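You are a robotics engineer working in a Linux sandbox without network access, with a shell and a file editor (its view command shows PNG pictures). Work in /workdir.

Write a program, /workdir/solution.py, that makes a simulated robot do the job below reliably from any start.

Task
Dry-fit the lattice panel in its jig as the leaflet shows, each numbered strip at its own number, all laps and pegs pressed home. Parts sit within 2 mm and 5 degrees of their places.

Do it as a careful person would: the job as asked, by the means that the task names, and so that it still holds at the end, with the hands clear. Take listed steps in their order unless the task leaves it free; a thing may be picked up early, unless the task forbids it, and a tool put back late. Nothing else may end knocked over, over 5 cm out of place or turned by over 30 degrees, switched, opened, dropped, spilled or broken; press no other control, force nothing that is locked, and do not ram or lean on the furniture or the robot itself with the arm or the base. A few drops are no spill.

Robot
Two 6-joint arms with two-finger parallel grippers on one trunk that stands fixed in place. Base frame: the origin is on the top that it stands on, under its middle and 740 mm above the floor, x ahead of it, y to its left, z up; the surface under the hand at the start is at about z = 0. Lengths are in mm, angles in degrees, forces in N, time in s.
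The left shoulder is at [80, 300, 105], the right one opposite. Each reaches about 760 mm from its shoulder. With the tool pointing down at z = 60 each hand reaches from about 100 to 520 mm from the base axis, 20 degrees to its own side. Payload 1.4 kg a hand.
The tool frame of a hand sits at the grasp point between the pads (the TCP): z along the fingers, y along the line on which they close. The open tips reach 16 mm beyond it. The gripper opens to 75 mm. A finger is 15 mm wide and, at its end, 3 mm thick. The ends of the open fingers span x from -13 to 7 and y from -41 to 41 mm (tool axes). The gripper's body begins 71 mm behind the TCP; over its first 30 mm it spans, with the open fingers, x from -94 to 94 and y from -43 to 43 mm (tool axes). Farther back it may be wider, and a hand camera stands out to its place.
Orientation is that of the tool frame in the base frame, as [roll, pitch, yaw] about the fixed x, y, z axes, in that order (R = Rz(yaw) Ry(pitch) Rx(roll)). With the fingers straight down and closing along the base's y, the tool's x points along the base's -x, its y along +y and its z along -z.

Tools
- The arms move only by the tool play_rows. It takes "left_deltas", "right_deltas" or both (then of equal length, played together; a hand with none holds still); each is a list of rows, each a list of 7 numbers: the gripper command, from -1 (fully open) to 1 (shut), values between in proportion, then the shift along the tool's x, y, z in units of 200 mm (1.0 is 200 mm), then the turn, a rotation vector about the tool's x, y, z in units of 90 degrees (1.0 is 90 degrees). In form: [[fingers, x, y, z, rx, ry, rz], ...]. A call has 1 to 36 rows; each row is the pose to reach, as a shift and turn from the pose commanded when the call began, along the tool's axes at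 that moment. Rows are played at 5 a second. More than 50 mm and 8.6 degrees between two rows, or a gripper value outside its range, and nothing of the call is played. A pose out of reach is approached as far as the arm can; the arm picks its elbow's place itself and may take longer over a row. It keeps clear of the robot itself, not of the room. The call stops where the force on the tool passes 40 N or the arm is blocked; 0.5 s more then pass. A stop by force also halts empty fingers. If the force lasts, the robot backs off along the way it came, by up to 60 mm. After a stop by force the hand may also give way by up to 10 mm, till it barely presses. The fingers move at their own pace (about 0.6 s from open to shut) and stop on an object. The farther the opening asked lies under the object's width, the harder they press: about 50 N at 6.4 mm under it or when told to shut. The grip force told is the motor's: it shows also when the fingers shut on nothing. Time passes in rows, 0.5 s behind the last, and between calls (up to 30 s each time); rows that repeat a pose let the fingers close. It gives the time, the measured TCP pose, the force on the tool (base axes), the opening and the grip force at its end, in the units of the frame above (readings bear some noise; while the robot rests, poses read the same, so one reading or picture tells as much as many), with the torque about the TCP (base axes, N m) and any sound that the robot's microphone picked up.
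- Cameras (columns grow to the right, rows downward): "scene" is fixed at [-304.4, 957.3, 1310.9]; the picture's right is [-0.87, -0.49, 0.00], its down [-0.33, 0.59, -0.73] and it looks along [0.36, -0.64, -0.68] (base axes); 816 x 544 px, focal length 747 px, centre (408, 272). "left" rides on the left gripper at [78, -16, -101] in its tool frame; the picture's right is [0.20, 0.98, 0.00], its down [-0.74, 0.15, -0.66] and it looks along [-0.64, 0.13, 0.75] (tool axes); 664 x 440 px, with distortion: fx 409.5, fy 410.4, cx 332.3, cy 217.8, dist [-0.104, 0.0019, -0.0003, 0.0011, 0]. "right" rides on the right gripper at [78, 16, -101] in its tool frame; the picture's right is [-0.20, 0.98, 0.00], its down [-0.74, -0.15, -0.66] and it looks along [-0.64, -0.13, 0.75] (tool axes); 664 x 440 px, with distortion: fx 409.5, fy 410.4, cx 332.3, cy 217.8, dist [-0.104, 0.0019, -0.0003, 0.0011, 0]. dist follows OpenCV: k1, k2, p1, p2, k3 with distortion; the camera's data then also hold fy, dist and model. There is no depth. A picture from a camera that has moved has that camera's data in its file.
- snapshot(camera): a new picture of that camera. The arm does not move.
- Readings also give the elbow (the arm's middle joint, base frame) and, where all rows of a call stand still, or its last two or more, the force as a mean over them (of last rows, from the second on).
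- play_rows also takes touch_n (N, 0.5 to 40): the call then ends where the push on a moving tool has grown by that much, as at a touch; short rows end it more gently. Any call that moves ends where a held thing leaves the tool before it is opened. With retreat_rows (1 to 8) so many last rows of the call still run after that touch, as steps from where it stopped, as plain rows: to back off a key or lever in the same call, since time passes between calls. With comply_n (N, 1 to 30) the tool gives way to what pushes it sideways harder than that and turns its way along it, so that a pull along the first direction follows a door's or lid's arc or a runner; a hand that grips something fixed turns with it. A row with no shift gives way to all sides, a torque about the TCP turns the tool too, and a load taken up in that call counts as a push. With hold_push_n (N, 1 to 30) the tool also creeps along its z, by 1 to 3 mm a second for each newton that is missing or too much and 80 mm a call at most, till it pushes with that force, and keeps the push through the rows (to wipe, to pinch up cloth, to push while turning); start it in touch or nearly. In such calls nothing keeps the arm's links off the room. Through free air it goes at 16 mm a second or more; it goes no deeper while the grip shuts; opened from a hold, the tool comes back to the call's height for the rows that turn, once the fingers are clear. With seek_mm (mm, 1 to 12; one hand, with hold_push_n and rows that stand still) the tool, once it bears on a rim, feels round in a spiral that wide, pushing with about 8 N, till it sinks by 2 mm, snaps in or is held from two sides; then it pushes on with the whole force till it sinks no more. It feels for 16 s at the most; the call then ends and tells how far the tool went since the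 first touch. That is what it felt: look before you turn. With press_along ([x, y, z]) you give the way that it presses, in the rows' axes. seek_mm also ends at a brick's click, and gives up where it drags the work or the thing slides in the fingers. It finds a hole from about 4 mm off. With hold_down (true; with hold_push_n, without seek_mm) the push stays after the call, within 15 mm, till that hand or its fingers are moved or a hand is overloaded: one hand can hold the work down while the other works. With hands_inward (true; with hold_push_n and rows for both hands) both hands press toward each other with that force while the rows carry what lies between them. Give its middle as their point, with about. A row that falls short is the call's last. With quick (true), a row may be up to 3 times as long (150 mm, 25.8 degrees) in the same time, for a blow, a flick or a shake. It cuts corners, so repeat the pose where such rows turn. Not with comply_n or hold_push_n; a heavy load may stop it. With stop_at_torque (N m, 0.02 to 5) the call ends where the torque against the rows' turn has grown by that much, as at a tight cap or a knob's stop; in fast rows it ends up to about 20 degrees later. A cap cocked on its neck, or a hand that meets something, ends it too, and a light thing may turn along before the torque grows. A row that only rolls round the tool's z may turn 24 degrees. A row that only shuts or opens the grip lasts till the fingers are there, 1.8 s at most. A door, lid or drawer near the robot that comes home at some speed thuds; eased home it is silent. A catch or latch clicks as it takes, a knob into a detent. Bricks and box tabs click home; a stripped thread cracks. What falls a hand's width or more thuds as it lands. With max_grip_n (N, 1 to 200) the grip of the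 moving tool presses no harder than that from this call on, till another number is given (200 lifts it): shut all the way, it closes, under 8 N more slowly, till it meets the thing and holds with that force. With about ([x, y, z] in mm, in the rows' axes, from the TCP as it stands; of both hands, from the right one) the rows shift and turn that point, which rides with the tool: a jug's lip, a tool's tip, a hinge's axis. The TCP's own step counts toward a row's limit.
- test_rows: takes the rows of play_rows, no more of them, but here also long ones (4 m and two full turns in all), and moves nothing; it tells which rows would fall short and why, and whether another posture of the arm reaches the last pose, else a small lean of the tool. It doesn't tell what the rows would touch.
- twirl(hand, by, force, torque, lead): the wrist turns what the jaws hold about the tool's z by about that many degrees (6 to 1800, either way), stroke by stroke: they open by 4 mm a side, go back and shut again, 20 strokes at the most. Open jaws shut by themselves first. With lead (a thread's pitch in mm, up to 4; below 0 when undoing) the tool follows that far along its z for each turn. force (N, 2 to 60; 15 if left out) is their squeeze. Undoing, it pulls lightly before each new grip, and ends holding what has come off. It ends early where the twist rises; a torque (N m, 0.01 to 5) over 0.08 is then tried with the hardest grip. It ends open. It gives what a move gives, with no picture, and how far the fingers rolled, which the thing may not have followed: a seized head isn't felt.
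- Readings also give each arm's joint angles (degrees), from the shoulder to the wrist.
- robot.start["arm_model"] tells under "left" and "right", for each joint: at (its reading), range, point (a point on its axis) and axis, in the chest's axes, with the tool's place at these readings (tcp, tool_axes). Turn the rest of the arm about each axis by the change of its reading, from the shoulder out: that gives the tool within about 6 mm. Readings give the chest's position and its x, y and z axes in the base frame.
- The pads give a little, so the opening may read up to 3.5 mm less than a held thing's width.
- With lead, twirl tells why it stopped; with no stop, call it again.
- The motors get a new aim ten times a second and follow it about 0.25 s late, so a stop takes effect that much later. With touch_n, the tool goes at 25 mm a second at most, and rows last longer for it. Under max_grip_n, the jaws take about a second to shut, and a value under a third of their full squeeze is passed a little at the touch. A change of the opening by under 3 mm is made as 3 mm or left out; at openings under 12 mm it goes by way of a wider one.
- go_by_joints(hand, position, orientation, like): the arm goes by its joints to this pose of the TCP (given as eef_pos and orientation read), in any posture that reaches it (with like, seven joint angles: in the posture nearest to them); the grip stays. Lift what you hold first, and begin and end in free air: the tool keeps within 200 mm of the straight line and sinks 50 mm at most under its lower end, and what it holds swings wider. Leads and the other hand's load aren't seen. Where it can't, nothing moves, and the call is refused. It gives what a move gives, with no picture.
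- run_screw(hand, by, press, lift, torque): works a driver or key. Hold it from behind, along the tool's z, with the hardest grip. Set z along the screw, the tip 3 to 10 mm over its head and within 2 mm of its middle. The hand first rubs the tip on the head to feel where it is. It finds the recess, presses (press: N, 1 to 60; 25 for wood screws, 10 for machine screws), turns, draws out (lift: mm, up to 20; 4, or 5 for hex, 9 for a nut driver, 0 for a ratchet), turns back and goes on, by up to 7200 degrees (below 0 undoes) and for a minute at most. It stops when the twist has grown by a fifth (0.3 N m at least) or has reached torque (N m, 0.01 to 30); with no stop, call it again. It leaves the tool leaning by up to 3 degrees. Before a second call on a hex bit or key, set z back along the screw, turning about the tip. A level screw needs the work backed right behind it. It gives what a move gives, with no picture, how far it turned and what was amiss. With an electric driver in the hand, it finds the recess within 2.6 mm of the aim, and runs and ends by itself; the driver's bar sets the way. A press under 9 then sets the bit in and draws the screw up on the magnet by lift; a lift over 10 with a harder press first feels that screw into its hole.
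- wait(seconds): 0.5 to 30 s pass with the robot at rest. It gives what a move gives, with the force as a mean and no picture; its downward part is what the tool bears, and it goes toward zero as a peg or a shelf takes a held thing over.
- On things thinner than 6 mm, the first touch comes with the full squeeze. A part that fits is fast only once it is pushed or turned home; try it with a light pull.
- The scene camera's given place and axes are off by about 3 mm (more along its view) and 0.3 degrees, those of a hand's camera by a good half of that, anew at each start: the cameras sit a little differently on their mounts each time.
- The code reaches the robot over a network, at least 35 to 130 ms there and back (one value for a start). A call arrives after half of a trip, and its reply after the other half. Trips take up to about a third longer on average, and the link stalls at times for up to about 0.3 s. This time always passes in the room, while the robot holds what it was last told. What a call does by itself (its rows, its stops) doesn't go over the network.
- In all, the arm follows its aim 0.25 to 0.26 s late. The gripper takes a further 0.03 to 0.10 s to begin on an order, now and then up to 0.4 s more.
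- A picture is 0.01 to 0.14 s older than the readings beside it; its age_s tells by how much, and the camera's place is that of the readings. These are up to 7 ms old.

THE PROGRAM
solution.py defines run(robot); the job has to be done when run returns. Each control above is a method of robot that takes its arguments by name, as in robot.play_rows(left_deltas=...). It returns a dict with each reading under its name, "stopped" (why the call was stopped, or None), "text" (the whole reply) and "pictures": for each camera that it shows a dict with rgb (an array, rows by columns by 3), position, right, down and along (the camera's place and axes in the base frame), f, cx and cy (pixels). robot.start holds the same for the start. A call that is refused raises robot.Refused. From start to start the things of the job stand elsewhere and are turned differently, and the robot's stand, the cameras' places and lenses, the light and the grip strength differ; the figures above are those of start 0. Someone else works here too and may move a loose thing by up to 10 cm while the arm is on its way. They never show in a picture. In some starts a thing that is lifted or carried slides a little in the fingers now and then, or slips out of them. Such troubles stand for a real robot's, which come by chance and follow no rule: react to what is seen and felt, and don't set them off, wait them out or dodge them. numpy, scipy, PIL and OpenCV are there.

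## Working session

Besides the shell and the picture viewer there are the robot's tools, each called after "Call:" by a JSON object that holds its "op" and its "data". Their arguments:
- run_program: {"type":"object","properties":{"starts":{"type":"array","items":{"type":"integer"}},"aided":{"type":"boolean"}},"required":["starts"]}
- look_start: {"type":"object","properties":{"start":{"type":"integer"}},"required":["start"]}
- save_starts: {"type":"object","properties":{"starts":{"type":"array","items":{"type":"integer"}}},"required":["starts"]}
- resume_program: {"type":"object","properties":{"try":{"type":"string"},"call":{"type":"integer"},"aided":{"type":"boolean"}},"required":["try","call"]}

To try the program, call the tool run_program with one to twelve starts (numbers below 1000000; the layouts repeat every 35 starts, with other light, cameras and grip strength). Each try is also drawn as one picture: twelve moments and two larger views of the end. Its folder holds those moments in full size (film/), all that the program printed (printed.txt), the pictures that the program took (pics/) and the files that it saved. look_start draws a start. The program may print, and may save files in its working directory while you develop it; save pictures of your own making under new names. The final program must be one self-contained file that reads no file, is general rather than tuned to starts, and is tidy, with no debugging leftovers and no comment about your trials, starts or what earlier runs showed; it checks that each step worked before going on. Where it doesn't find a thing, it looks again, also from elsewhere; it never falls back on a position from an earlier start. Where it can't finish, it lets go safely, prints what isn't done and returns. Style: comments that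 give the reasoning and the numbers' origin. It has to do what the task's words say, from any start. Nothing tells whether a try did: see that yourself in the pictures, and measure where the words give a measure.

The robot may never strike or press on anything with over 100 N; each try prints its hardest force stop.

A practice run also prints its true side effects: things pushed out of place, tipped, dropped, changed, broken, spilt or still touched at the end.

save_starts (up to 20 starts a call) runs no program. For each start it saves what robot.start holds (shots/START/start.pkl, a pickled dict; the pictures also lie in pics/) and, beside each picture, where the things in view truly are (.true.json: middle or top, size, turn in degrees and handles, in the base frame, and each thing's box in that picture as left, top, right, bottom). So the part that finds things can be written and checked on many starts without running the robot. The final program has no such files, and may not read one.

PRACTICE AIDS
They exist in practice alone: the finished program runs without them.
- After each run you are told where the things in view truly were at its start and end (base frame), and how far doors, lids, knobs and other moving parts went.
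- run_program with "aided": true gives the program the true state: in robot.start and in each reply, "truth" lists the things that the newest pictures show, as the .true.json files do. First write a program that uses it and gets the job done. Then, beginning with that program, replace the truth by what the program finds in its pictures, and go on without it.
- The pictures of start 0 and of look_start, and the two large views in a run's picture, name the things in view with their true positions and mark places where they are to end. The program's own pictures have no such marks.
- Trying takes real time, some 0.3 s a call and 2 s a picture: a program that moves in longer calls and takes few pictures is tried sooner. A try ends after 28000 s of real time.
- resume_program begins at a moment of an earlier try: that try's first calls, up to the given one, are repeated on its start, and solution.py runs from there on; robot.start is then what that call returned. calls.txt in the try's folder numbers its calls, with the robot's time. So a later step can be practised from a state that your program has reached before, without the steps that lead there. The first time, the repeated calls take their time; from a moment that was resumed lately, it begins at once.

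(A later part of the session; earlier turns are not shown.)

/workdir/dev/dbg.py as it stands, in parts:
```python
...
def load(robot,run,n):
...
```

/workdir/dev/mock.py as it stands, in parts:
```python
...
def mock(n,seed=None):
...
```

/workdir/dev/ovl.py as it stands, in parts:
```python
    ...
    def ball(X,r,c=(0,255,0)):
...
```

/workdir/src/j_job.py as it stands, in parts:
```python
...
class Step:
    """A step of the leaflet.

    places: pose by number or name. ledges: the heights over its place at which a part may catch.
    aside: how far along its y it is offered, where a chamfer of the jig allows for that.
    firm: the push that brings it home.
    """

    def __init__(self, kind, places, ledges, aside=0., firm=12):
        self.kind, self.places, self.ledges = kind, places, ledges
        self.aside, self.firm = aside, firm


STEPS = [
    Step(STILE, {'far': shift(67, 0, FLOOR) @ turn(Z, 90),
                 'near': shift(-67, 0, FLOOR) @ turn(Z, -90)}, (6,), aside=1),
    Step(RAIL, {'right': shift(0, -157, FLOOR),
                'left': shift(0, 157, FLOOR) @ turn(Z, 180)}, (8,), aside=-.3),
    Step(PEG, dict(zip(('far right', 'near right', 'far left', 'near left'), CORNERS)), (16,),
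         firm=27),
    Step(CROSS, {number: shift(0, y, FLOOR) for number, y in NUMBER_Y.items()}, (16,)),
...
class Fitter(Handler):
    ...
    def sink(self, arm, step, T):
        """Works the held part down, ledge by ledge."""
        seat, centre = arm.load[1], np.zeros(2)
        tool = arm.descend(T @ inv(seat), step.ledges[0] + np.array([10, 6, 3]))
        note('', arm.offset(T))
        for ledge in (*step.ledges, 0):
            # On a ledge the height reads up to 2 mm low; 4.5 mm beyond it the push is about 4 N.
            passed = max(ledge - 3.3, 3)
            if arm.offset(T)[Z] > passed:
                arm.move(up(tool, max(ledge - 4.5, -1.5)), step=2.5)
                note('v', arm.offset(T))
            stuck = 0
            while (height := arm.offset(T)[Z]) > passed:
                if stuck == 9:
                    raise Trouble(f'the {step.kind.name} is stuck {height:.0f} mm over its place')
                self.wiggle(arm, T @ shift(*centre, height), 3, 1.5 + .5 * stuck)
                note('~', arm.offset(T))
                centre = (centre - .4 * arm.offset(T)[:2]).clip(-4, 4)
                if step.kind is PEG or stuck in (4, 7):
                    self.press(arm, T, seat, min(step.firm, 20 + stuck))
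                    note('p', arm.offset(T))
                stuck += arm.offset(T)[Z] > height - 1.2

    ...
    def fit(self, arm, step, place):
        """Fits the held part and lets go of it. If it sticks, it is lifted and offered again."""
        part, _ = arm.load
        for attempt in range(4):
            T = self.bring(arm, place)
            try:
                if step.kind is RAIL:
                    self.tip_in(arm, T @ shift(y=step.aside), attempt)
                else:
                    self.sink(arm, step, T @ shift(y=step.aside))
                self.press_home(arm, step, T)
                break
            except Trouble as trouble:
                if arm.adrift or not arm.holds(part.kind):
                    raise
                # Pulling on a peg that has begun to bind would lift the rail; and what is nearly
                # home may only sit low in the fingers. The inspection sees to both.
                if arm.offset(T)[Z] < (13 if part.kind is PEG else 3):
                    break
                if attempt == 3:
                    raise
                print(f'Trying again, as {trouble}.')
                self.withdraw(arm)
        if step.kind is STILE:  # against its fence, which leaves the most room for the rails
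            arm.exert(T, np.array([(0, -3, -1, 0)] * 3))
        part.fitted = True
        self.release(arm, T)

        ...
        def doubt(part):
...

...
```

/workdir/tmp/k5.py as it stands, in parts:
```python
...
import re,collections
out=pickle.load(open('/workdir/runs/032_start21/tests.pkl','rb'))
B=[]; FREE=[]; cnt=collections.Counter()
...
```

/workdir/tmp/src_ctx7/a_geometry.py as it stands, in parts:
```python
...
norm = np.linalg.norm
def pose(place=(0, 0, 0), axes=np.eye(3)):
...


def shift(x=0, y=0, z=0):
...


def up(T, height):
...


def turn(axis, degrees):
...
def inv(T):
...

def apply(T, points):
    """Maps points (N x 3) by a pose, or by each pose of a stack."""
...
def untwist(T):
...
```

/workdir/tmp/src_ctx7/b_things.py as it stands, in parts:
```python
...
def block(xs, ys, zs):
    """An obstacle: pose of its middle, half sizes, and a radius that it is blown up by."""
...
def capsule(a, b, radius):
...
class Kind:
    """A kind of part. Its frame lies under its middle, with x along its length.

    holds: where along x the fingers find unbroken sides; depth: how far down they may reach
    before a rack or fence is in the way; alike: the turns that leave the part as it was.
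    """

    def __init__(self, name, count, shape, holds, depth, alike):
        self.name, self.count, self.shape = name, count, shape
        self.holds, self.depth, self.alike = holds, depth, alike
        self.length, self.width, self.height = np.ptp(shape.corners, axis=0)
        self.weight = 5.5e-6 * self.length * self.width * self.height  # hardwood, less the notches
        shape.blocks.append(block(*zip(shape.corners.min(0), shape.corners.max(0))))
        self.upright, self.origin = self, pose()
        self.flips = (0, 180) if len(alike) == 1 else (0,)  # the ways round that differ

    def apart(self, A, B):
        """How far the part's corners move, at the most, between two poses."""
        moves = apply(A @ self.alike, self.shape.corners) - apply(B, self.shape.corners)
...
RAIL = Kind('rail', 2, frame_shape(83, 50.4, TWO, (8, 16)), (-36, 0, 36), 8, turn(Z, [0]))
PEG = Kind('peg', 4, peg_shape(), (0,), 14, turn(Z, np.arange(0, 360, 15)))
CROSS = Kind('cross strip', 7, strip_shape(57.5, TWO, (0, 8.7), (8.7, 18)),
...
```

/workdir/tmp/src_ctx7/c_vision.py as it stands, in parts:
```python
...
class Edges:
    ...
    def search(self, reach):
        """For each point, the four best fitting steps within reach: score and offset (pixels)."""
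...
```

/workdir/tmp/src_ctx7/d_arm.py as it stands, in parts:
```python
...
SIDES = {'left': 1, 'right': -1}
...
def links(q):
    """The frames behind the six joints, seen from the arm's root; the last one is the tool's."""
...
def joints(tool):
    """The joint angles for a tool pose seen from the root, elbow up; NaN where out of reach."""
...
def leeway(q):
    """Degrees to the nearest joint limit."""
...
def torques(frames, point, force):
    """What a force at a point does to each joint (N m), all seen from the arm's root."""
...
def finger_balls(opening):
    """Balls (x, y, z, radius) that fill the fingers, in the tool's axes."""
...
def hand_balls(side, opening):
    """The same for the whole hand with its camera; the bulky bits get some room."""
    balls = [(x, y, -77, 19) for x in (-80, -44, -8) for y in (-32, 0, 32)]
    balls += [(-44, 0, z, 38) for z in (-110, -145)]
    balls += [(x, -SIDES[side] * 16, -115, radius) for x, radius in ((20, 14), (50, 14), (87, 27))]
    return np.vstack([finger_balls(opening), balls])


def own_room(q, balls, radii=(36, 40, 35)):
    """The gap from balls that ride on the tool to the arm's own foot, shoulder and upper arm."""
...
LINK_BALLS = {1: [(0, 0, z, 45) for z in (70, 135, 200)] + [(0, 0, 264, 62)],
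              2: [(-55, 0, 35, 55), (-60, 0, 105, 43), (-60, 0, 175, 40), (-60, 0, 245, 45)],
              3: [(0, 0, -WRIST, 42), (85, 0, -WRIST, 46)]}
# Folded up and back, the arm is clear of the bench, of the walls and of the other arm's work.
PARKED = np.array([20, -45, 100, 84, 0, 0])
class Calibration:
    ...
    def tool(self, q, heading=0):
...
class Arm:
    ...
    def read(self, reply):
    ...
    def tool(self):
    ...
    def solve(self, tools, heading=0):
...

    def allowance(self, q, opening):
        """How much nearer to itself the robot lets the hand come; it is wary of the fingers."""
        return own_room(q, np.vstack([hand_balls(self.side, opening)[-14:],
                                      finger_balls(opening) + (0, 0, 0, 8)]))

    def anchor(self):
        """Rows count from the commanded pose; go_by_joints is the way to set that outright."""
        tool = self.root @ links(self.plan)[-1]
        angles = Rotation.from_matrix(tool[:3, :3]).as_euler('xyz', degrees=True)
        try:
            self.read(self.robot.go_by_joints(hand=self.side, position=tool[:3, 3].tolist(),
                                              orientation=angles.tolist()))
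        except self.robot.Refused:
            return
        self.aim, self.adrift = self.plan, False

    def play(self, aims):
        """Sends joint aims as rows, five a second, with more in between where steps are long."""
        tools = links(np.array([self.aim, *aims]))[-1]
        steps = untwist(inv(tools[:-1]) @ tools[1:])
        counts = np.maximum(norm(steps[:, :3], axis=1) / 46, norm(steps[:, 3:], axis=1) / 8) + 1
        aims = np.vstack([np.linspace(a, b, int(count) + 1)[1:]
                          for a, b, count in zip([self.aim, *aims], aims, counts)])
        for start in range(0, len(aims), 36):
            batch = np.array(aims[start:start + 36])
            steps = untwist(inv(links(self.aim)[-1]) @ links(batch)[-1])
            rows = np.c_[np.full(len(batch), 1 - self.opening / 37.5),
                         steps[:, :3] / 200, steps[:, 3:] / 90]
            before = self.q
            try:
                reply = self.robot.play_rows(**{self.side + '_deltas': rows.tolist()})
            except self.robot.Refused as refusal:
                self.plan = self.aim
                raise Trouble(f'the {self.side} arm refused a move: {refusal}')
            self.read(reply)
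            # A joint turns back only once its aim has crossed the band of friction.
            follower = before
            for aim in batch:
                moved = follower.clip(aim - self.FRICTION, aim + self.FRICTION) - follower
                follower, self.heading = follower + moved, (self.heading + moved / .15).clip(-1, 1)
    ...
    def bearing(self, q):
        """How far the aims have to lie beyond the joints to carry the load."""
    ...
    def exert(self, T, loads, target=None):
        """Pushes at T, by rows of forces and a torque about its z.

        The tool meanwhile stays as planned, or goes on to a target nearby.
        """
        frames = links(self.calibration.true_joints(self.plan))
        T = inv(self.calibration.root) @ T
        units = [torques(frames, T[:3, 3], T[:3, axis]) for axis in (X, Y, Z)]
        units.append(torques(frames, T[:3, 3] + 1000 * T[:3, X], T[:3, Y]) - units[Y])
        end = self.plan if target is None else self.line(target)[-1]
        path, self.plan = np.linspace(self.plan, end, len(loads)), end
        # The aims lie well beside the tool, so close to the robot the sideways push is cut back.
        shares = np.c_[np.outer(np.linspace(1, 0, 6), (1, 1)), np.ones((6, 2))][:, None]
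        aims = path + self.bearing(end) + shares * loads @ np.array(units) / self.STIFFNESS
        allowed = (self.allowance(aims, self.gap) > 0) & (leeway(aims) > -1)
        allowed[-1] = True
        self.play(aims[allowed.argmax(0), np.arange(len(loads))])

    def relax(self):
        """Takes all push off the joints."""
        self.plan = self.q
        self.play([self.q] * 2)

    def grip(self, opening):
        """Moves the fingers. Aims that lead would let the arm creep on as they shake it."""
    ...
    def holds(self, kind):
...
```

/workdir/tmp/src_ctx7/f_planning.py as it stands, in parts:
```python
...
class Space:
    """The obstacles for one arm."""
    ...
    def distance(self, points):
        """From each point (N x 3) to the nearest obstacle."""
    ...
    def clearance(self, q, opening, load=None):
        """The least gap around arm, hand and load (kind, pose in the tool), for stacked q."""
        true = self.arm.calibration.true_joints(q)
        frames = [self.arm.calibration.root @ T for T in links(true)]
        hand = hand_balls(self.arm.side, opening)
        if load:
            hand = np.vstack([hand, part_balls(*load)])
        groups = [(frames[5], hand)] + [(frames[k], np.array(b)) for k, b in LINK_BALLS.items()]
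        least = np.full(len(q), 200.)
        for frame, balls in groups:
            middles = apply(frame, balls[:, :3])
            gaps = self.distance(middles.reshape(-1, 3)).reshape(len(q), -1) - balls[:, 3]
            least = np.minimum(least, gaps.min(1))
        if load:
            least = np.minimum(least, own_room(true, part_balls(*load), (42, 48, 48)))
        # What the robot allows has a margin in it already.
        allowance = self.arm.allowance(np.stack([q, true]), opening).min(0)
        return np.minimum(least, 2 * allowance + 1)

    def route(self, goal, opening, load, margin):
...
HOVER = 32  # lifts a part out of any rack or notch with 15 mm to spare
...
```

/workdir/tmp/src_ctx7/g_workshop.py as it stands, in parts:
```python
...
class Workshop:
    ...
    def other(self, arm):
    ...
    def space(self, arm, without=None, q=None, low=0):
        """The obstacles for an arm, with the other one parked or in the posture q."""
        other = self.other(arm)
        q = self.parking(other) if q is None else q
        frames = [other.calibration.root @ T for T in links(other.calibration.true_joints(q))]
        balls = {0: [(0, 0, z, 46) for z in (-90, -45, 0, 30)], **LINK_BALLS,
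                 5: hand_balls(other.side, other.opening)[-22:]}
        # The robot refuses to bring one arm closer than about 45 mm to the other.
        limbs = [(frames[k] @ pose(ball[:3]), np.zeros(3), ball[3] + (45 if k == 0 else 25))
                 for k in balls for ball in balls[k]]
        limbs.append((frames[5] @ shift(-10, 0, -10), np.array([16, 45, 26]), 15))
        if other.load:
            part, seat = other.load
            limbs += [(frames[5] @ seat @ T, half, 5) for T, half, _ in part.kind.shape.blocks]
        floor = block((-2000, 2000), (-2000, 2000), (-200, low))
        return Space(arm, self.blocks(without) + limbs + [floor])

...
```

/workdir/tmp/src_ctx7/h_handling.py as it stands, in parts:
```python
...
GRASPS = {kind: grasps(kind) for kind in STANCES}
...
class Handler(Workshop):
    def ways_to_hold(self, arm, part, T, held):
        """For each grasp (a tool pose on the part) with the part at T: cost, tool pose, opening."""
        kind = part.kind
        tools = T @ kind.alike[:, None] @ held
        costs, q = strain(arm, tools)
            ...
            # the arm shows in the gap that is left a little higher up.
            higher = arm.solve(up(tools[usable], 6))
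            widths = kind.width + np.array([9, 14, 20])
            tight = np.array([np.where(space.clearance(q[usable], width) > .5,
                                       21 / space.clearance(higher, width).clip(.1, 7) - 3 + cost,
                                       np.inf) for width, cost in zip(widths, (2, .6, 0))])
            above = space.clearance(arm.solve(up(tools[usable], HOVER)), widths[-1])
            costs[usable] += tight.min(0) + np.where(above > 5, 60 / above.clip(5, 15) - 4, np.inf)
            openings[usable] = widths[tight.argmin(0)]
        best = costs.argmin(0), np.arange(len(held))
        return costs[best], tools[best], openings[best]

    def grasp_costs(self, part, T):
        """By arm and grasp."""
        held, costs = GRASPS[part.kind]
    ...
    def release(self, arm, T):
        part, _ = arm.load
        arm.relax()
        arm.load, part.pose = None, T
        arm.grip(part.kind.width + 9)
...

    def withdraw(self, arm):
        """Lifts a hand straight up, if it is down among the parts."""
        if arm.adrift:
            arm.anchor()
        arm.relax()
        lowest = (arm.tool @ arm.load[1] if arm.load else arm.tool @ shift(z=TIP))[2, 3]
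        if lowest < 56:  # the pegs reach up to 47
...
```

```bash
cd /workdir && cat > tmp/k8.py <<'E'
__name__='x'; exec(open('/workdir/tmp/k5.py').read())
from scipy.optimize import least_squares
o2,qo=pickle.load(open('/workdir/runs/014_start3/tests.pkl','rb'))
ALL=out+[(k,'left',qs,op,12,t) for k,qs,op,t in o2]
def boxd(p,c,h):
    b=np.abs(p-c)-h; return norm(np.maximum(b,0),axis=-1)+np.minimum(b.max(-1),0)
def data(K):
    D=[]
    for k,side,qs,op,real,t in ALL:
        m=re.search(r'\(row (\d+): ([a-z \']+); short by ([\d.]+) mm',t)
        if m and k==K and int(m[1])>13:
            q=(qs[int(m[1])-1]+qs[int(m[1])-2])/2; F=[shift(60,300*SIDES[side],105)@T for T in links(q)]
            hb=hand_balls(side,real); hb[:-14,3]+=8; hb[-3:-1,3]+=12
            balls=[np.c_[apply(F[5],hb[:,:3]),hb[:,3]]]+[np.c_[apply(F[k],np.array(b)[:,:3]),np.array(b)[:,3]] for k,b in LINK_BALLS.items()]
            D.append((np.vstack(balls),m[2],q,side))
    return np.array([d[0] for d in D]),D
A,D=data(0); n=A.shape[1]; grp=np.r_[[0]*(n-24-24),[1]*24,[2]*9,3,3,4,4,5,[6]*4,[7]*4,8,9]
def show(p,res):
    p=p.reshape(len(res),-1).argmin(1); keys=list(zip((p//n).tolist(),grp[p%n].tolist()))
    for key in sorted(set(keys)): print('  ',key,keys.count(key),np.percentile([e for e,k in zip(res,keys) if k==key],(0,10,50,90,100)))
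def parts(x):
    return np.stack([Space(None,[c]).distance(A[...,:3].reshape(-1,3)).reshape(-1,n)-A[...,3] for c in [capsule((0, 0, 0), (0, 0, x[0]), x[1]), capsule((0, 0, 32), (0, 0, x[2]), x[3]),capsule((0, 0, 90), (-155, 0, 550), x[4]),capsule((-155, 0, 550), (-110, 0, 690), 80)]],1)
x0=np.r_[32,49,85,35,25.]
f=lambda x: np.r_[parts(x).min((1,2)),(x-x0)*.05]
for x in (x0,least_squares(f,x0,loss='soft_l1',f_scale=2).x):
    res=f(x)[:len(A)]; print(x,np.percentile(res,(0,1,5,25,50,75,95,99,100))); show(parts(x),res)
print('other foot'); A,D=data(2)
F=[shift(60,-300,105)@T for T in links(PARKED*(-1,1,1,1,1,1.))]
def parts(x):
    a=boxd(A[...,:3],(60,-300,-100),np.r_[24,100,150])-A[...,3]
    return np.stack([a]+[Space(None,[c]).distance(A[...,:3].reshape(-1,3)).reshape(-1,n)-A[...,3] for c in [capsule((60,-300,0),(60,-300,105),36),capsule(F[1][:3,3],F[1][:3,3]+(0,0,.1),40),capsule(F[1][:3,3],F[2][:3,3],35)]],1)
res=parts(0).min((1,2))
for why in {d[1] for d in D}:
    m=np.array([d[1]==why for d in D]); print(why,np.percentile(res[m],(0,1,5,25,50,75,95,99,100))); show(parts(0)[m],res[m])
E
OMP_NUM_THREADS=1 python3 tmp/k8.py
```

```text
[32. 49. 85. 35. 25.] [-44.04 -37.14 -33.92 -17.98 -11.14  -6.14  -0.56 100.75 138.  ]
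   (0, 0) 19 [-15.51  -8.    -3.47  -2.25  99.21]
   (0, 1) 11 [-8.68 -8.63 -3.62  1.49  8.07]
   (0, 2) 3 [-7.17 -6.21 -2.36  1.05  1.9 ]
   (0, 5) 2 [-7.24 -6.84 -5.22 -3.6  -3.19]
   (0, 6) 1 [138. 138. 138. 138. 138.]
   (1, 1) 36 [-15.57 -13.33 -10.11  -4.71  -0.42]
   (1, 2) 28 [-18.05 -15.41 -10.03  -6.07 103.62]
   (1, 5) 4 [-22.19 -20.87 -17.1  -14.37 -13.49]
   (2, 1) 3 [-9.79 -9.31 -7.37 -4.29 -3.52]
   (2, 2) 4 [-15.09 -14.22 -12.17  -5.74  -2.98]
   (2, 4) 2 [-22.51 -22.42 -22.03 -21.63 -21.54]
   (2, 5) 25 [-23.87 -21.78 -19.13 -15.34  -6.83]
   (2, 8) 1 [-9.87 -9.87 -9.87 -9.87 -9.87]
   (2, 9) 27 [-44.04 -37.09 -26.57  -9.66  75.89]
[23.19 47.47 85.5  22.64  1.41] [-20.44 -13.55 -11.19  -2.32  -0.1    2.93  11.46 103.85 138.  ]
   (0, 0) 48 [-13.36  -3.56  -0.29   3.67 100.74]
   (0, 1) 19 [ -3.72  -3.47  -0.5    6.46 109.63]
   (0, 2) 3 [-0.46  0.35  3.57  7.79  8.84]
   (0, 5) 2 [-2.1  -1.67  0.07  1.8   2.23]
   (0, 6) 1 [138. 138. 138. 138. 138.]
   (1, 1) 20 [-3.34 -2.59  0.46  9.79 19.5 ]
   (1, 2) 23 [-5.89 -3.7   0.45  6.86 10.49]
   (1, 5) 12 [-9.9  -7.62 -3.72  0.04  1.68]
   (1, 9) 2 [-5.68  3.89 42.21 80.52 90.1 ]
   (2, 4) 1 [1.08 1.08 1.08 1.08 1.08]
   (2, 5) 13 [-0.11  1.7   4.2   7.74  8.27]
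   (2, 9) 22 [-20.44 -13.51  -6.95   4.14  16.18]
other foot
the arm would meet the robot's body [-13.18 -12.29  -8.89  -0.32   2.83   6.97  80.85 108.8  116.26]
   (0, 0) 103 [-13.18  -2.59   2.43  11.5  108.77]
   (0, 1) 31 [ -1.52  -0.13   4.4   12.74 100.78]
   (0, 5) 5 [-5.56 -4.59 -1.53  1.71  2.35]
   (2, 1) 6 [ 4.07  5.11  6.31 10.22 11.73]
   (2, 2) 1 [-3.09 -3.09 -3.09 -3.09 -3.09]
   (3, 5) 6 [-3.36 -2.95 -1.58  7.59  8.17]
   (3, 9) 23 [-13.18 -11.47   0.62  91.99 116.26]
the arm would meet the other arm [-38.39 -37.79 -29.41 -19.09  -0.58   5.49  12.28  16.55  18.92]
   (0, 0) 3 [-0.14  0.18  1.48  7.32  8.78]
   (0, 1) 1 [18.92 18.92 18.92 18.92 18.92]
   (2, 1) 32 [-3.05 -1.92  2.77  9.91 16.02]
   (2, 2) 11 [-3.71 -2.33  5.46 14.55 15.8 ]
   (3, 1) 2 [7.01 7.09 7.41 7.73 7.81]
   (3, 2) 2 [-3.92 -3.82 -3.43 -3.03 -2.93]
   (3, 5) 3 [-10.69 -10.53  -9.89  -1.89   0.12]
   (3, 9) 29 [-38.39 -29.86 -24.48 -14.45  -6.48]
```

```bash
cd /workdir && python3 - <<'E'
import pickle,collections,re
out=pickle.load(open('/workdir/runs/032_start21/tests.pkl','rb'))
print(collections.Counter(t[-1][:200] for t in out if 'fall short' not in t[-1]))
def sub(p,old,new,n=1):
    s=open(p).read(); assert s.count(old)==n,(p,old,s.count(old)); open(p,'w').write(s.replace(old,new))
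p='src/d_arm.py'
sub(p,'''    def allowance(self, q, opening):
        """How much nearer to itself the robot lets the hand come; it is wary of the fingers."""
        return own_room(q, np.vstack([hand_balls(self.side, opening)[-14:],
                                      finger_balls(opening) + (0, 0, 0, 8)]))
''','''    def allowance(self, q, opening):
        """How much nearer to itself the robot lets the hand come, give or take 6 mm."""
        balls = np.vstack([hand_balls(self.side, opening)[-14:],
                           finger_balls(opening) + (0, 0, 0, 8)])  # it is wary of the fingers
        middles = apply(self.root @ links(q)[-1], balls[:, :3])
        gaps = Space(None, KEEP_OUT).distance(middles.reshape(-1, 3)).reshape(middles.shape[:-1])
        return np.minimum(own_room(q, balls), (gaps - balls[:, 3]).min(-1))

    def rows(self, aims):
        """The arguments of play_rows for some joint aims."""
        steps = untwist(inv(links(self.aim)[-1]) @ links(aims)[-1])
        grip = np.full(len(aims), 1 - self.opening / 37.5)
        return {self.side + '_deltas': np.c_[grip, steps[:, :3] / 200, steps[:, 3:] / 90].tolist()}

    def permits(self, aims):
        """Whether the robot would follow some aims. It is asked only where that is in doubt."""
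        return (self.allowance(aims, self.gap).min() > 20 and leeway(aims).min() > 1
                or 'fall short' not in self.robot.test_rows(**self.rows(aims))['text'])
''')
sub(p,'''            batch = np.array(aims[start:start + 36])
            steps = untwist(inv(links(self.aim)[-1]) @ links(batch)[-1])
            rows = np.c_[np.full(len(batch), 1 - self.opening / 37.5),
                         steps[:, :3] / 200, steps[:, 3:] / 90]
            before = self.q
            try:
                reply = self.robot.play_rows(**{self.side + '_deltas': rows.tolist()})
''','''            batch, before = aims[start:start + 36], self.q
            try:
                reply = self.robot.play_rows(**self.rows(batch))
''')
sub(p,'''        # The aims lie well beside the tool, so close to the robot the sideways push is cut back.
        shares = np.c_[np.outer(np.linspace(1, 0, 6), (1, 1)), np.ones((6, 2))][:, None]
        aims = path + self.bearing(end) + shares * loads @ np.array(units) / self.STIFFNESS
        allowed = (self.allowance(aims, self.gap) > 0) & (leeway(aims) > -1)
        allowed[-1] = True
        self.play(aims[allowed.argmax(0), np.arange(len(loads))])
''','''        # The aims lie centimetres beside the tool. Where they would come too close to the robot,
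        # first the sideways push is cut back, and then the rest.
        shares = (np.linspace(2, 0, 13)[:, None, None] - (1, 1, 0, 0)).clip(0, 1)
        trials = path + self.bearing(end) + shares * loads @ np.array(units) / self.STIFFNESS
        room = np.minimum(self.allowance(trials, self.gap), 4 * leeway(trials))
        for margin in (-4, 2, 8, 14, np.inf):
            allowed = room > np.minimum(margin, room[-1] + margin - 10)
            allowed[-1] = True
            aims = trials[allowed.argmax(0), np.arange(len(loads))]
            if self.permits(aims):
                break
        self.play(aims)
''')
sub(p,'''# Folded up and back, the arm is clear''','''# What else the robot keeps its hands off, in the base frame, as test_rows shows it: the mast, and a
# box around each arm's foot and plate.
KEEP_OUT = [capsule((0, 0, 0), (0, 0, 24), 48), capsule((0, 0, 24), (0, 0, 86), 30),
            *(block((34, 86), (y - 101, y + 101), (0, 52)) for y in (-300, 300))]
# Folded up and back, the arm is clear''')
sub(p,"((20, 14), (50, 14), (87, 27))","((20, 16), (50, 23), (87, 25))")
p='src/f_planning.py'
sub(p,"return np.minimum(least, 2 * allowance + 1)","return np.minimum(least, 1.5 * allowance - 3)")
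p='src/g_workshop.py'
sub(p,'''        # The robot refuses to bring one arm closer than about 45 mm to the other.
        limbs = [(frames[k] @ pose(ball[:3]), np.zeros(3), ball[3] + (45 if k == 0 else 25))
''','''        # The robot refuses to bring one arm much closer than 25 mm to the other.
        limbs = [(frames[k] @ pose(ball[:3]), np.zeros(3), ball[3] + 25)
''')
sub(p,"balls = {0: [(0, 0, z, 46) for z in (-90, -45, 0, 30)], **LINK_BALLS,","balls = {0: [(0, 0, -90, 40), (0, 0, -45, 40), (20, 0, 0, 42)], **LINK_BALLS,")
p='src/h_handling.py'
sub(p,'''            openings[usable] = widths[tight.argmin(0)]
''','''            openings[usable] = widths[tight.argmin(0)]
            frames = links(q[usable])
            pushing = q[usable] + torques(frames, frames[5][:, :3, 3], (0, 0, -kind.firm)) \\
                / arm.STIFFNESS
            costs[usable] += (6 - arm.allowance(pushing, kind.width)).clip(0) / 2
''')
p='src/b_things.py'
sub(p,'''    before a rack or fence is in the way; alike: the turns that leave the part as it was.
    """

    def __init__(self, name, count, shape, holds, depth, alike):
        self.name, self.count, self.shape = name, count, shape
        self.holds, self.depth, self.alike = holds, depth, alike
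''','''    before a rack or fence is in the way; alike: the turns that leave the part as it was; firm: the
    push that brings it home.
    """

    def __init__(self, name, count, shape, holds, depth, alike, firm=12):
        self.name, self.count, self.shape = name, count, shape
        self.holds, self.depth, self.alike, self.firm = holds, depth, alike, firm
''')
sub(p,"turn(Z, np.arange(0, 360, 15)))","turn(Z, np.arange(0, 360, 15)), firm=27)")
p='src/j_job.py'
sub(p,'''    aside: how far along its y it is offered, where a chamfer of the jig allows for that.
    firm: the push that brings it home.
    """

    def __init__(self, kind, places, ledges, aside=0., firm=12):
        self.kind, self.places, self.ledges = kind, places, ledges
        self.aside, self.firm = aside, firm
''','''    aside: how far along its y it is offered, where a chamfer of the jig allows for that.
    """

    def __init__(self, kind, places, ledges, aside=0.):
        self.kind, self.places, self.ledges, self.aside = kind, places, ledges, aside
''')
sub(p,"""CORNERS)), (16,),
         firm=27),""","CORNERS)), (16,)),")
sub(p,"step.firm","step.kind.firm",2)
E
sed -n 40,100p dev/mock.py
```

```text
Counter({'every row is in reach': 42})
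    return w
def play_out(w,log):
    for _ in range(60):
        step=next((s for s in STEPS if w.open_places(s)),None)
        if step is None: return True
        try:
            parts=w.candidates(step); move=w.next_move(step,parts)
            if not move:
                if not any(np.isinf(w.grasp_costs(p,p.pose).min()) and w.shove(p) for p in parts): raise Trouble('no '+step.kind.name)
                log.append('DRAG'); continue
            part,goal,arm,grasp,target=move
            kind=part.kind
            c0,(tool,),(op,)=w.ways_to_hold(arm,part,part.pose,GRASPS[kind][0][[grasp]])
            held=inv(part.pose)@tool
            w.travel(arm,arm.solve(up(tool,HOVER)),op)
            arm.load=part,inv(held); part.pose=None; arm.gap=kind.width
            (c1,),(tool,),_=w.ways_to_hold(arm,part,up(target,2.5),held[None])
            w.travel(arm,arm.solve(up(tool,HOVER-2.5)))
            part.pose=up(tool,-2.5)@inv(held); arm.load=None; part.fitted=target is goal; arm.opening=kind.width+9
            c=c0[0]+c1+GRASPS[kind][1][grasp]
            if target is not goal: log.append('%s:stop'%kind.name[:4])
            if c>9: log.append('%s:%.0f'%(kind.name[:4],c))
            w.setbacks=0
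        except Trouble as t:
            log.append('!!'+str(t)); w.setbacks+=1
            for a in w.arms:
                if a.load: a.load[0].pose=a.planned@a.load[1]; a.load[0].pose[2,3]-=HOVER; a.load=None
            if w.setbacks>1:
                for p in w.parts:
                    if p.kind is step.kind and not p.fitted:
                        log.append('at %s'%untwist(inv(w.base)@p.pose)[[0,1,5]].round())
                for p,T in zip([p for p in w.parts if p.kind is step.kind and not p.fitted],w.open_places(step).values()): p.pose=T; p.fitted=True
                w.setbacks=0
if __name__=='__main__':
    for n in map(int,sys.argv[1:]):
        t=time.time(); log=[]; w=mock(n); play_out(w,log); print(n,JIG[n],'%.0fs'%(time.time()-t),' '.join(log),flush=True)
```

```bash
cd /workdir && cat > dev/ed.py <<'E'
def sub(p,old,new,n=1):
    p='/workdir/src/'+p; s=open(p).read(); assert s.count(old)==n,(p,old,s.count(old)); open(p,'w').write(s.replace(old,new))
E
python3 - <<'E'
exec(open('/workdir/dev/ed.py').read())
p='d_arm.py'
sub(p,'''        for margin in (-4, 2, 8, 14, np.inf):
            allowed = room > np.minimum(margin, room[-1] + margin - 10)
            allowed[-1] = True
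''','''        for margin in (-6, -2, 2, 6, 12, np.inf):
            allowed = room > margin
            allowed[-1] = True
''')
sub(p,'''        """Takes all push off the joints."""
        self.plan = self.q
''','''        """Takes all push off the joints."""
        self.plan = self.q
        if self.adrift:
            self.anchor()
''')
sub('h_handling.py','''        if arm.adrift:
            arm.anchor()
        arm.relax()
''','''        arm.relax()
''')
sub('j_job.py',"if arm.adrift or not arm.holds(part.kind):","if not arm.holds(part.kind):")
E
cat > tmp/k9.py <<'E'
exec(open('/workdir/dev/mock.py').read().split("if __name__")[0])
for n in (21,19,14):
  for seed in range(8 if n==21 else 2):
    w=mock(n,seed); rs=np.random.default_rng(seed); d=rs.uniform(-15,15,2)
    w.base=shift(*d)@w.base
    for a in w.arms: a.calibration.nominal_root=w.base@a.root; a.calibration.z[:3]*=.2
    for step in STEPS[:2]:
        for p,T in zip([p for p in w.parts if p.kind is step.kind],step.places.values()): p.pose=T; p.fitted=True
    peg=[p for p in w.parts if p.kind is PEG][0]; goal=STEPS[2].places['near right']
    c=w.grasp_costs(peg,goal); print(n,(inv(w.base)@goal)[:2,3].round(),c.round(1).tolist())
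E
OMP_NUM_THREADS=1 python3 tmp/k9.py
```

```text
21 [ 139. -335.] [[inf, inf, inf, inf, inf, inf, inf, inf], [2.7, 1.9, 3.7, inf, inf, inf, inf, inf]]
21 [ 143. -356.] [[inf, inf, inf, inf, inf, inf, inf, inf], [3.3, 2.0, 1.3, 2.0, 13.2, inf, inf, inf]]
21 [ 150. -336.] [[inf, inf, inf, inf, inf, inf, inf, inf], [4.7, 3.0, 4.9, inf, inf, inf, inf, inf]]
21 [ 155. -334.] [[inf, inf, inf, inf, inf, inf, inf, inf], [10.8, 4.7, 3.8, inf, inf, inf, inf, inf]]
21 [ 130. -342.] [[inf, inf, inf, inf, inf, inf, inf, inf], [inf, inf, inf, inf, inf, inf, inf, inf]]
21 [ 134. -351.] [[inf, inf, inf, inf, inf, inf, inf, inf], [inf, 10.4, inf, inf, inf, inf, inf, inf]]
21 [ 142. -337.] [[inf, inf, inf, inf, inf, inf, inf, inf], [3.7, 2.2, 1.9, 12.1, inf, inf, inf, inf]]
21 [ 139. -354.] [[inf, inf, inf, inf, inf, inf, inf, inf], [3.4, 2.1, 1.3, 3.6, 18.2, inf, inf, inf]]
19 [ 189. -385.] [[inf, inf, inf, inf, inf, inf, inf, inf], [1.8, 1.1, 0.8, 0.5, 0.6, 0.9, 1.7, 2.7]]
19 [ 193. -406.] [[inf, inf, inf, inf, inf, inf, inf, inf], [1.8, 1.2, 0.8, 0.6, 0.6, 0.9, 1.6, 2.8]]
14 [ 189. -285.] [[inf, inf, inf, inf, inf, inf, inf, inf], [2.0, 1.3, 0.9, 0.6, 0.7, 1.6, 2.4, 3.4]]
14 [ 193. -306.] [[inf, inf, inf, inf, inf, inf, inf, inf], [2.2, 1.5, 1.0, 0.7, 0.7, 1.9, 2.9, 9.3]]
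```

```bash
cd /workdir && cat > tmp/k9.py <<'E'
exec(open('/workdir/dev/mock.py').read().split("if __name__")[0])
w=mock(21); w.base=shift(15,-8)@w.base
for a in w.arms: a.calibration.nominal_root=w.base@a.root
for step in STEPS[:2]:
    for p,T in zip([p for p in w.parts if p.kind is step.kind],step.places.values()): p.pose=T; p.fitted=True
peg=[p for p in w.parts if p.kind is PEG][0]; goal=STEPS[2].places['near right']; print((inv(w.base)@goal)[:2,3])
for arm in w.arms:
  sp=w.space(arm,peg)
  for g,lean in zip(GRASPS[PEG][0],range(-30,41,10)):
    tools=goal@PEG.alike@g; q=arm.solve(tools); qh=arm.solve(up(tools,HOVER)); ok=(leeway(q)>-3)
    if not ok.any(): continue
    R=np.c_[np.arange(0,360,15)[ok],leeway(q[ok]),leeway(qh[ok]),arm.allowance(q[ok],17),arm.allowance(qh[ok],17),sp.clearance(q[ok],17),sp.clearance(np.nan_to_num(qh[ok]),28)]
    print(arm.side,lean,R[np.argsort(-np.nan_to_num(R[:,1:].min(1),nan=-99))[:2]].round(1).tolist())
for n in (41,46,57,6):
    f=glob.glob('/workdir/shots/%d/pics/*scene*.true.json'%n)[0]
    print(n,[(t['name'][:4],t['centre'],t['yaw']) for t in json.load(open(f))['things'] if 'long' in t['name']])
E
OMP_NUM_THREADS=1 python3 tmp/k9.py
```

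```text
[ 128. -334.]
right -30 [[300.0, 13.4, 5.0, 2.2, 3.3, 0.3, -1.7], [285.0, 13.9, 5.3, 10.7, 2.0, 5.0, -5.7]]
right -20 [[300.0, 15.7, 7.2, 0.9, 2.2, -1.6, -3.1], [285.0, 15.6, 7.1, 4.1, -0.7, 3.1, -9.3]]
right -10 [[300.0, 17.3, 9.2, 1.5, -0.9, -0.8, -7.2], [285.0, 16.9, 8.7, -4.8, -4.8, -10.3, -15.2]]
right 0 [[300.0, 18.3, 10.7, -7.7, -5.6, -14.6, -14.1], [285.0, 17.3, 9.9, -13.8, -9.6, -23.7, -21.8]]
right 10 [[315.0, 18.7, 12.1, -11.7, -6.7, -20.7, -13.0], [300.0, 17.7, 11.2, -17.4, -11.3, -29.4, -22.3]]
right 20 [[315.0, 17.2, 12.1, -20.5, -12.8, -34.8, -22.4], [240.0, 5.2, -1.6, -25.9, -16.3, -41.8, -34.9]]
right 30 [[0.0, 10.1, 5.7, -27.5, -17.0, -44.4, -27.7], [255.0, 0.2, -5.3, -28.3, -18.7, -45.4, -38.8]]
41 [('long', [311.0, -235.0, 16.0], -90.0), ('long', [349.0, -235.0, 16.0], -90.0)]
46 [('long', [283.0, -274.0, 9.0], 89.0), ('long', [349.0, -235.0, 16.0], -90.0)]
57 [('long', [283.0, -200.0, 9.0], 92.0), ('long', [349.0, -235.0, 16.0], -90.0)]
6 [('long', [311.0, -235.0, 16.0], -90.0), ('long', [349.0, -235.0, 16.0], -90.0)]
```

```bash
cd /workdir && python3 - <<'E'
exec(open('/workdir/dev/ed.py').read())
sub('b_things.py',"np.arange(0, 360, 15)), firm=27","np.arange(0, 360, 10)), firm=27")
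sub('f_planning.py','''        allowance = self.arm.allowance(np.stack([q, true]), opening).min(0)
        return np.minimum(least, 1.5 * allowance - 3)
''','''        as_read, as_is = self.arm.allowance(np.stack([q, true]), opening)
        return np.minimum(least, 1.5 * np.minimum(as_read - 2, as_is + 3))
''')
sub('h_handling.py','''            higher = arm.solve(up(tools[usable], 6))
            widths = kind.width + np.array([9, 14, 20])
            tight = np.array([np.where(space.clearance(q[usable], width) > .5,
                                       21 / space.clearance(higher, width).clip(.1, 7) - 3 + cost,
                                       np.inf) for width, cost in zip(widths, (2, .6, 0))])
            above = space.clearance(arm.solve(up(tools[usable], HOVER)), widths[-1])
            costs[usable] += tight.min(0) + np.where(above > 5, 60 / above.clip(5, 15) - 4, np.inf)
''','''            way = np.vstack([arm.solve(up(tools[usable], height)) for height in (0, 6, HOVER)])
            widths = kind.width + np.array([9, 14, 20])
            low, higher, above = np.stack([space.clearance(way, width).reshape(3, -1)
                                           for width in widths], 1)
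            tight = (21 / higher.clip(.1, 7) - 3 + 60 / above.clip(4, 15) - 4 + [[2], [.6], [0]]
                     + np.where((low > .5) & (above > 2), 0, np.inf))
            costs[usable] += tight.min(0)
''')
E
cat > tmp/k9.py <<'E'
exec(open('/workdir/dev/mock.py').read().split("if __name__")[0])
for n in (21,):
  for seed in range(16):
    w=mock(n,seed)
    for step in STEPS[:2]:
        for p,T in zip([p for p in w.parts if p.kind is step.kind],step.places.values()): p.pose=T; p.fitted=True
    peg=[p for p in w.parts if p.kind is PEG][0]; goal=STEPS[2].places['near right']
    c=w.grasp_costs(peg,goal); print(n,(inv(w.arms[1].calibration.root)@goal)[:2,3].round(),c[1].round(1).tolist())
E
OMP_NUM_THREADS=1 python3 tmp/k9.py; (OMP_NUM_THREADS=1 python3 dev/mock.py 21 23 19 14 0 2 4 17 > tmp/m0.txt 2>&1 &) ; OMP_NUM_THREADS=1 python3 dev/mock.py 20 24 25 26 27 28 29 18; cat tmp/m0.txt
```

```text
21 [ 90. -41.] [2.4, 1.6, 1.0, 0.8, 8.6, inf, inf, inf]
21 [ 70. -37.] [9.0, 13.0, inf, inf, inf, inf, inf, inf]
21 [ 78. -44.] [7.1, 6.8, 13.2, inf, inf, inf, inf, inf]
21 [ 88. -41.] [10.0, 8.0, 14.3, inf, inf, inf, inf, inf]
21 [ 85. -45.] [5.6, 2.7, 2.1, 4.0, inf, inf, inf, inf]
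21 [ 90. -42.] [4.0, 2.7, 2.0, 3.9, 28.4, inf, inf, inf]
21 [ 82. -43.] [3.0, 2.0, 1.2, 1.8, inf, inf, inf, inf]
21 [ 94. -38.] [3.3, 2.2, 1.4, 1.0, 8.9, inf, inf, inf]
21 [ 88. -30.] [inf, inf, inf, inf, inf, inf, inf, inf]
21 [ 78. -35.] [inf, 6.7, 7.6, 24.8, inf, inf, inf, inf]
21 [ 84. -31.] [4.1, 2.6, 3.5, 11.4, inf, inf, inf, inf]
21 [ 78. -41.] [inf, 14.7, inf, inf, inf, inf, inf, inf]
21 [ 78. -37.] [2.6, 1.7, 2.1, 5.9, inf, inf, inf, inf]
21 [ 75. -43.] [3.2, 2.0, 3.1, 11.6, inf, inf, inf, inf]
21 [ 77. -43.] [2.7, 1.8, 1.1, 1.4, inf, inf, inf, inf]
21 [ 79. -37.] [6.8, 6.5, 14.9, inf, inf, inf, inf, inf]
20 (310, -185) 20s rail:stop
24 (310, -35) 18s stil:stop
25 (310, -185) 20s 
26 (310, -185) 18s 
27 (310, 115) 14s rail:stop
28 (310, -185) 25s rail:stop
shove [  -3.29   28.29   18.53   -3.27 -167.01  -34.72] [   0. -105.    0.]
29 (260, -135) 66s rail:stop DRAG peg:stop
18 (310, -85) 41s stil:stop rail:stop peg:stop
21 (210, -185) 25s rail:stop cros:18 cros:stop cros:stop
23 (210, -185) 22s rail:stop cros:16
19 (260, -235) 14s cros:stop
14 (260, -135) 55s peg:stop
shove [  12.38   25.76   18.45 -161.88   -2.74   -5.6 ] [ -27.18 -101.42    0.  ]
0 (310, -185) 23s stil:stop rail:stop DRAG cros:stop
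shove [ -4.7   30.78  17.42   3.65 172.97  44.  ] [  27.18 -101.42    0.  ]
2 (310, -185) 19s DRAG
shove [ -11.21   17.93   18.15   -0.03 -177.78  -25.61] [ 20.71 -77.27   0.  ]
4 (310, 115) 20s rail:stop rail:stop DRAG
shove [ -7.93 -38.41  15.49  -3.52 165.36 -66.44] [ 27.18 101.42   0.  ]
shove [ -2.73 -28.06  18.15  21.33 175.35 -33.12] [ 27.18 101.42   0.  ]
17 (310, -185) 22s rail:stop DRAG DRAG
```

```bash
cd /workdir && grep -B4 -A6 'did not get down' runs/031_start4/log.txt | cut -c1-220; grep -B6 -A5 'Trying again' runs/031_start16/log.txt | cut -c1-420; cat > tmp/k2.py <<'E'
exec(open('/workdir/dev/lib.py').read())
run=sys.argv[1]; a,b=map(int,sys.argv[2:4])
C,P=pickle.load(open('/workdir/runs/%s/calls.pkl'%run,'rb'))
for p in P:
    if a<=p['n']<=b:
        root=shift(60,300*SIDES[p['side']],105)
        print(p['n'],p['side'],len(p['aims']),'plan',(root@links(p['plan'])[-1])[:3,3],'pos',p['pos'],'q',p['q'].round(1),'aim-q',p['aims'][-1]-p['q'],'F',p['force'])
E
python3 tmp/k2.py 031_start14 170 177; grep -h gripped runs/031*/log.txt | sed 's/.*gripped \[//; s/\].*//' | python3 -c "
import sys,numpy as np
a=np.array([[float(x) for x in l.split()] for l in sys.stdin]); np.set_printoptions(precision=2,suppress=True); print(len(a)); print(np.percentile(a,(0,2,16,50,84,98,100),axis=0))"
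```

```text
    500 shove [280.13 326.86  -0.23  -0.03   0.05  90.62] [   4.63  -27.57   19.03   38.55 -164.72   27.47] [-20.71  77.27   0.  ]
    503 refit [ 0.08 -0.97 -1.09 -0.03 -0.02  0.14]
ck 509 t 1105
    516 refit [-0.05 -0.29 -0.47  0.02  0.04  0.19]
Setback: the fingers did not get down beside the cross strip.
ck 520 t 1127
    525 refit [-0.38  0.39  0.22  0.01  0.03 -0.05]
    530 gripped [ 0.39  0.12 -0.61  0.18 -0.11 -0.09] 16.8 [1.6 1.7 1.7]
    532 in hand [0.23 0.02 0.05 0.02 0.27 0.09] 0.68 44 | [-0.01 -0.02 -0.1   0.01  0.49  0.04] 0.68 44
    538 gripped [ 1.13  0.71  0.12 -0.48 -0.19  0.09] 5.0 [-0.2 -0.1 -0.2]
    541 in hand [ 1.35 -0.01 -0.06 -0.21 -0.19 -0.21] 0.41 46 | [ 2.66 -0.23 -1.97 -0.12 -0.8  -0.02] 0.46 46
ck 584 t 1245
    586 plan 1.86 long strip right [-20.1    0.    24.21   0.   170.     0.  ] [151.   0.   7.   0.   0.  90.] -> goal [18.  0. 12.  0.  0. 90.]
    589 refit [ 3.54  0.24  1.1   0.28  0.01 -0.13]
    594 gripped [-0.54 -0.7  -0.61  0.04  0.06 -0.07] 5.0 [0.5 0.5 0.2]
    596 in hand [ 0.   -0.05 -0.02  0.01 -0.01  0.06] 0.43 52 | [ 0.05  2.67 10.8   0.5   4.23 -0.59] 0.45 53
    598 in hand [0.   0.24 0.05 0.03 0.08 0.19] 0.26 48 | [0.   0.31 0.3  0.03 0.81 0.04] 0.28 49
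Trying again, as the long strip is stuck 12 mm over its place.
    sink 16 0.1,0.0,21.2 v-0.6,-0.3,15.4 ~-2.8,0.8,13.1 v-3.9,0.1,12.6 v-2.9,0.2,12.5 ~-2.4,0.5,12.8 ~-1.5,0.4,12.8 ~-1.1,0.7,12.7 ~-0.6,0.6,12.6 ~1.2,-0.0,12.3 p0.6,-0.0,12.6 ~0.6,-0.8,12.3 ~1.0,-0.8,12.3 ~-1.3,-0.0,12.1 p-2.4,-0.2,12.1 ~-2.5,-0.1,12.0
    622 in hand [0.   0.04 0.08 0.04 0.11 0.26] 0.23 47 | [0.   0.27 1.22 0.04 1.   0.05] 0.27 49
    sink 15 -0.0,-0.2,21.2 v0.5,-0.1,15.8 ~-2.6,0.8,12.5 v-2.3,0.8,12.1 ~-1.8,0.9,12.3 ~-1.9,0.6,12.6 ~-1.3,-0.1,12.0 ~-0.4,-0.8,12.1 ~1.0,-0.5,11.9 p-0.0,-0.9,12.2 ~0.3,-0.5,12.0 ~1.9,-0.7,12.1 ~3.0,1.0,8.6 p2.7,0.9,0.1 P3.3,1.2,-0.1
ck 645 t 1390
    647 plan 2.48 long strip right [-20.1    0.    24.21   0.   170.     0.  ] [189.   0.   7.   0.   0.  90.] -> goal [-18.   0.  12.   0.   0.  90.]
170 left 5 plan [455.01 365.49  58.94] pos [459.7 364.3  64.1] q [  8.   26.1  85.4  56.2  -7.  -39.9] aim-q [0.17 0.59 0.71 0.01 0.07 0.52] F [-2.1  0.2 -0.8]
172 left 4 plan [457.04 368.81  50.87] pos [461.4 367.7  58.1] q [  8.4  26.9  85.5  55.4  -6.8 -40.1] aim-q [ 0.59  0.57  1.92 -1.08 -0.36 -0.42] F [-0.3 -0.5  0.7]
173 left 6 plan [454.75 372.17  39.03] pos [459.6 372.6  45.7] q [  9.2  27.5  87.5  53.2  -7.2 -40.6] aim-q [ 0.31  0.42  2.04 -1.13 -0.37 -0.07] F [-0.3 -0.6  0.9]
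174 left 5 plan [453.99 370.44  29.96] pos [458.5 369.7  35.9] q [  8.8  27.8  89.3  51.3  -7.2 -40.5] aim-q [ 0.21  0.52  1.74 -0.97 -0.59  0.45] F [0.2 1.6 0.4]
175 left 4 plan [453.89 370.11  22.94] pos [458.5 369.5  28.9] q [  8.9  28.2  90.4  49.8  -7.2 -40.2] aim-q [ 0.18  0.6   1.62 -0.84 -0.57  0.41] F [0.2 0.3 0.3]
176 left 3 plan [458.5 369.5  28.9] pos [460.5 369.5  33.6] q [  8.8  28.2  89.2  50.8  -7.1 -40.3] aim-q [ 0.11 -0.05  1.17 -1.   -0.13  0.08] F [-0.2 -0.1 -0.8]
177 left 7 plan [456.85 370.42  58.59] pos [459.2 370.3  60.8] q [  8.9  27.1  84.6  56.8  -7.1 -40.4] aim-q [ 0.32 -1.12  0.72 -0.55 -0.33 -0.19] F [ 1.2 -0.3 -1.4]
121
[[-4.72 -1.19 -6.21 -0.9  -0.41 -0.4 ]
 [-1.23 -1.04 -2.27 -0.51 -0.23 -0.24]
 [-0.46 -0.61 -0.64 -0.16 -0.09 -0.12]
 [ 0.17  0.22 -0.04  0.    0.06  0.  ]
 [ 1.18  0.7   0.99  0.1   0.19  0.14]
 [ 2.59  1.61  3.19  0.25  0.46  0.36]
 [ 2.91  3.24  4.04  0.3   1.01  1.33]]
```

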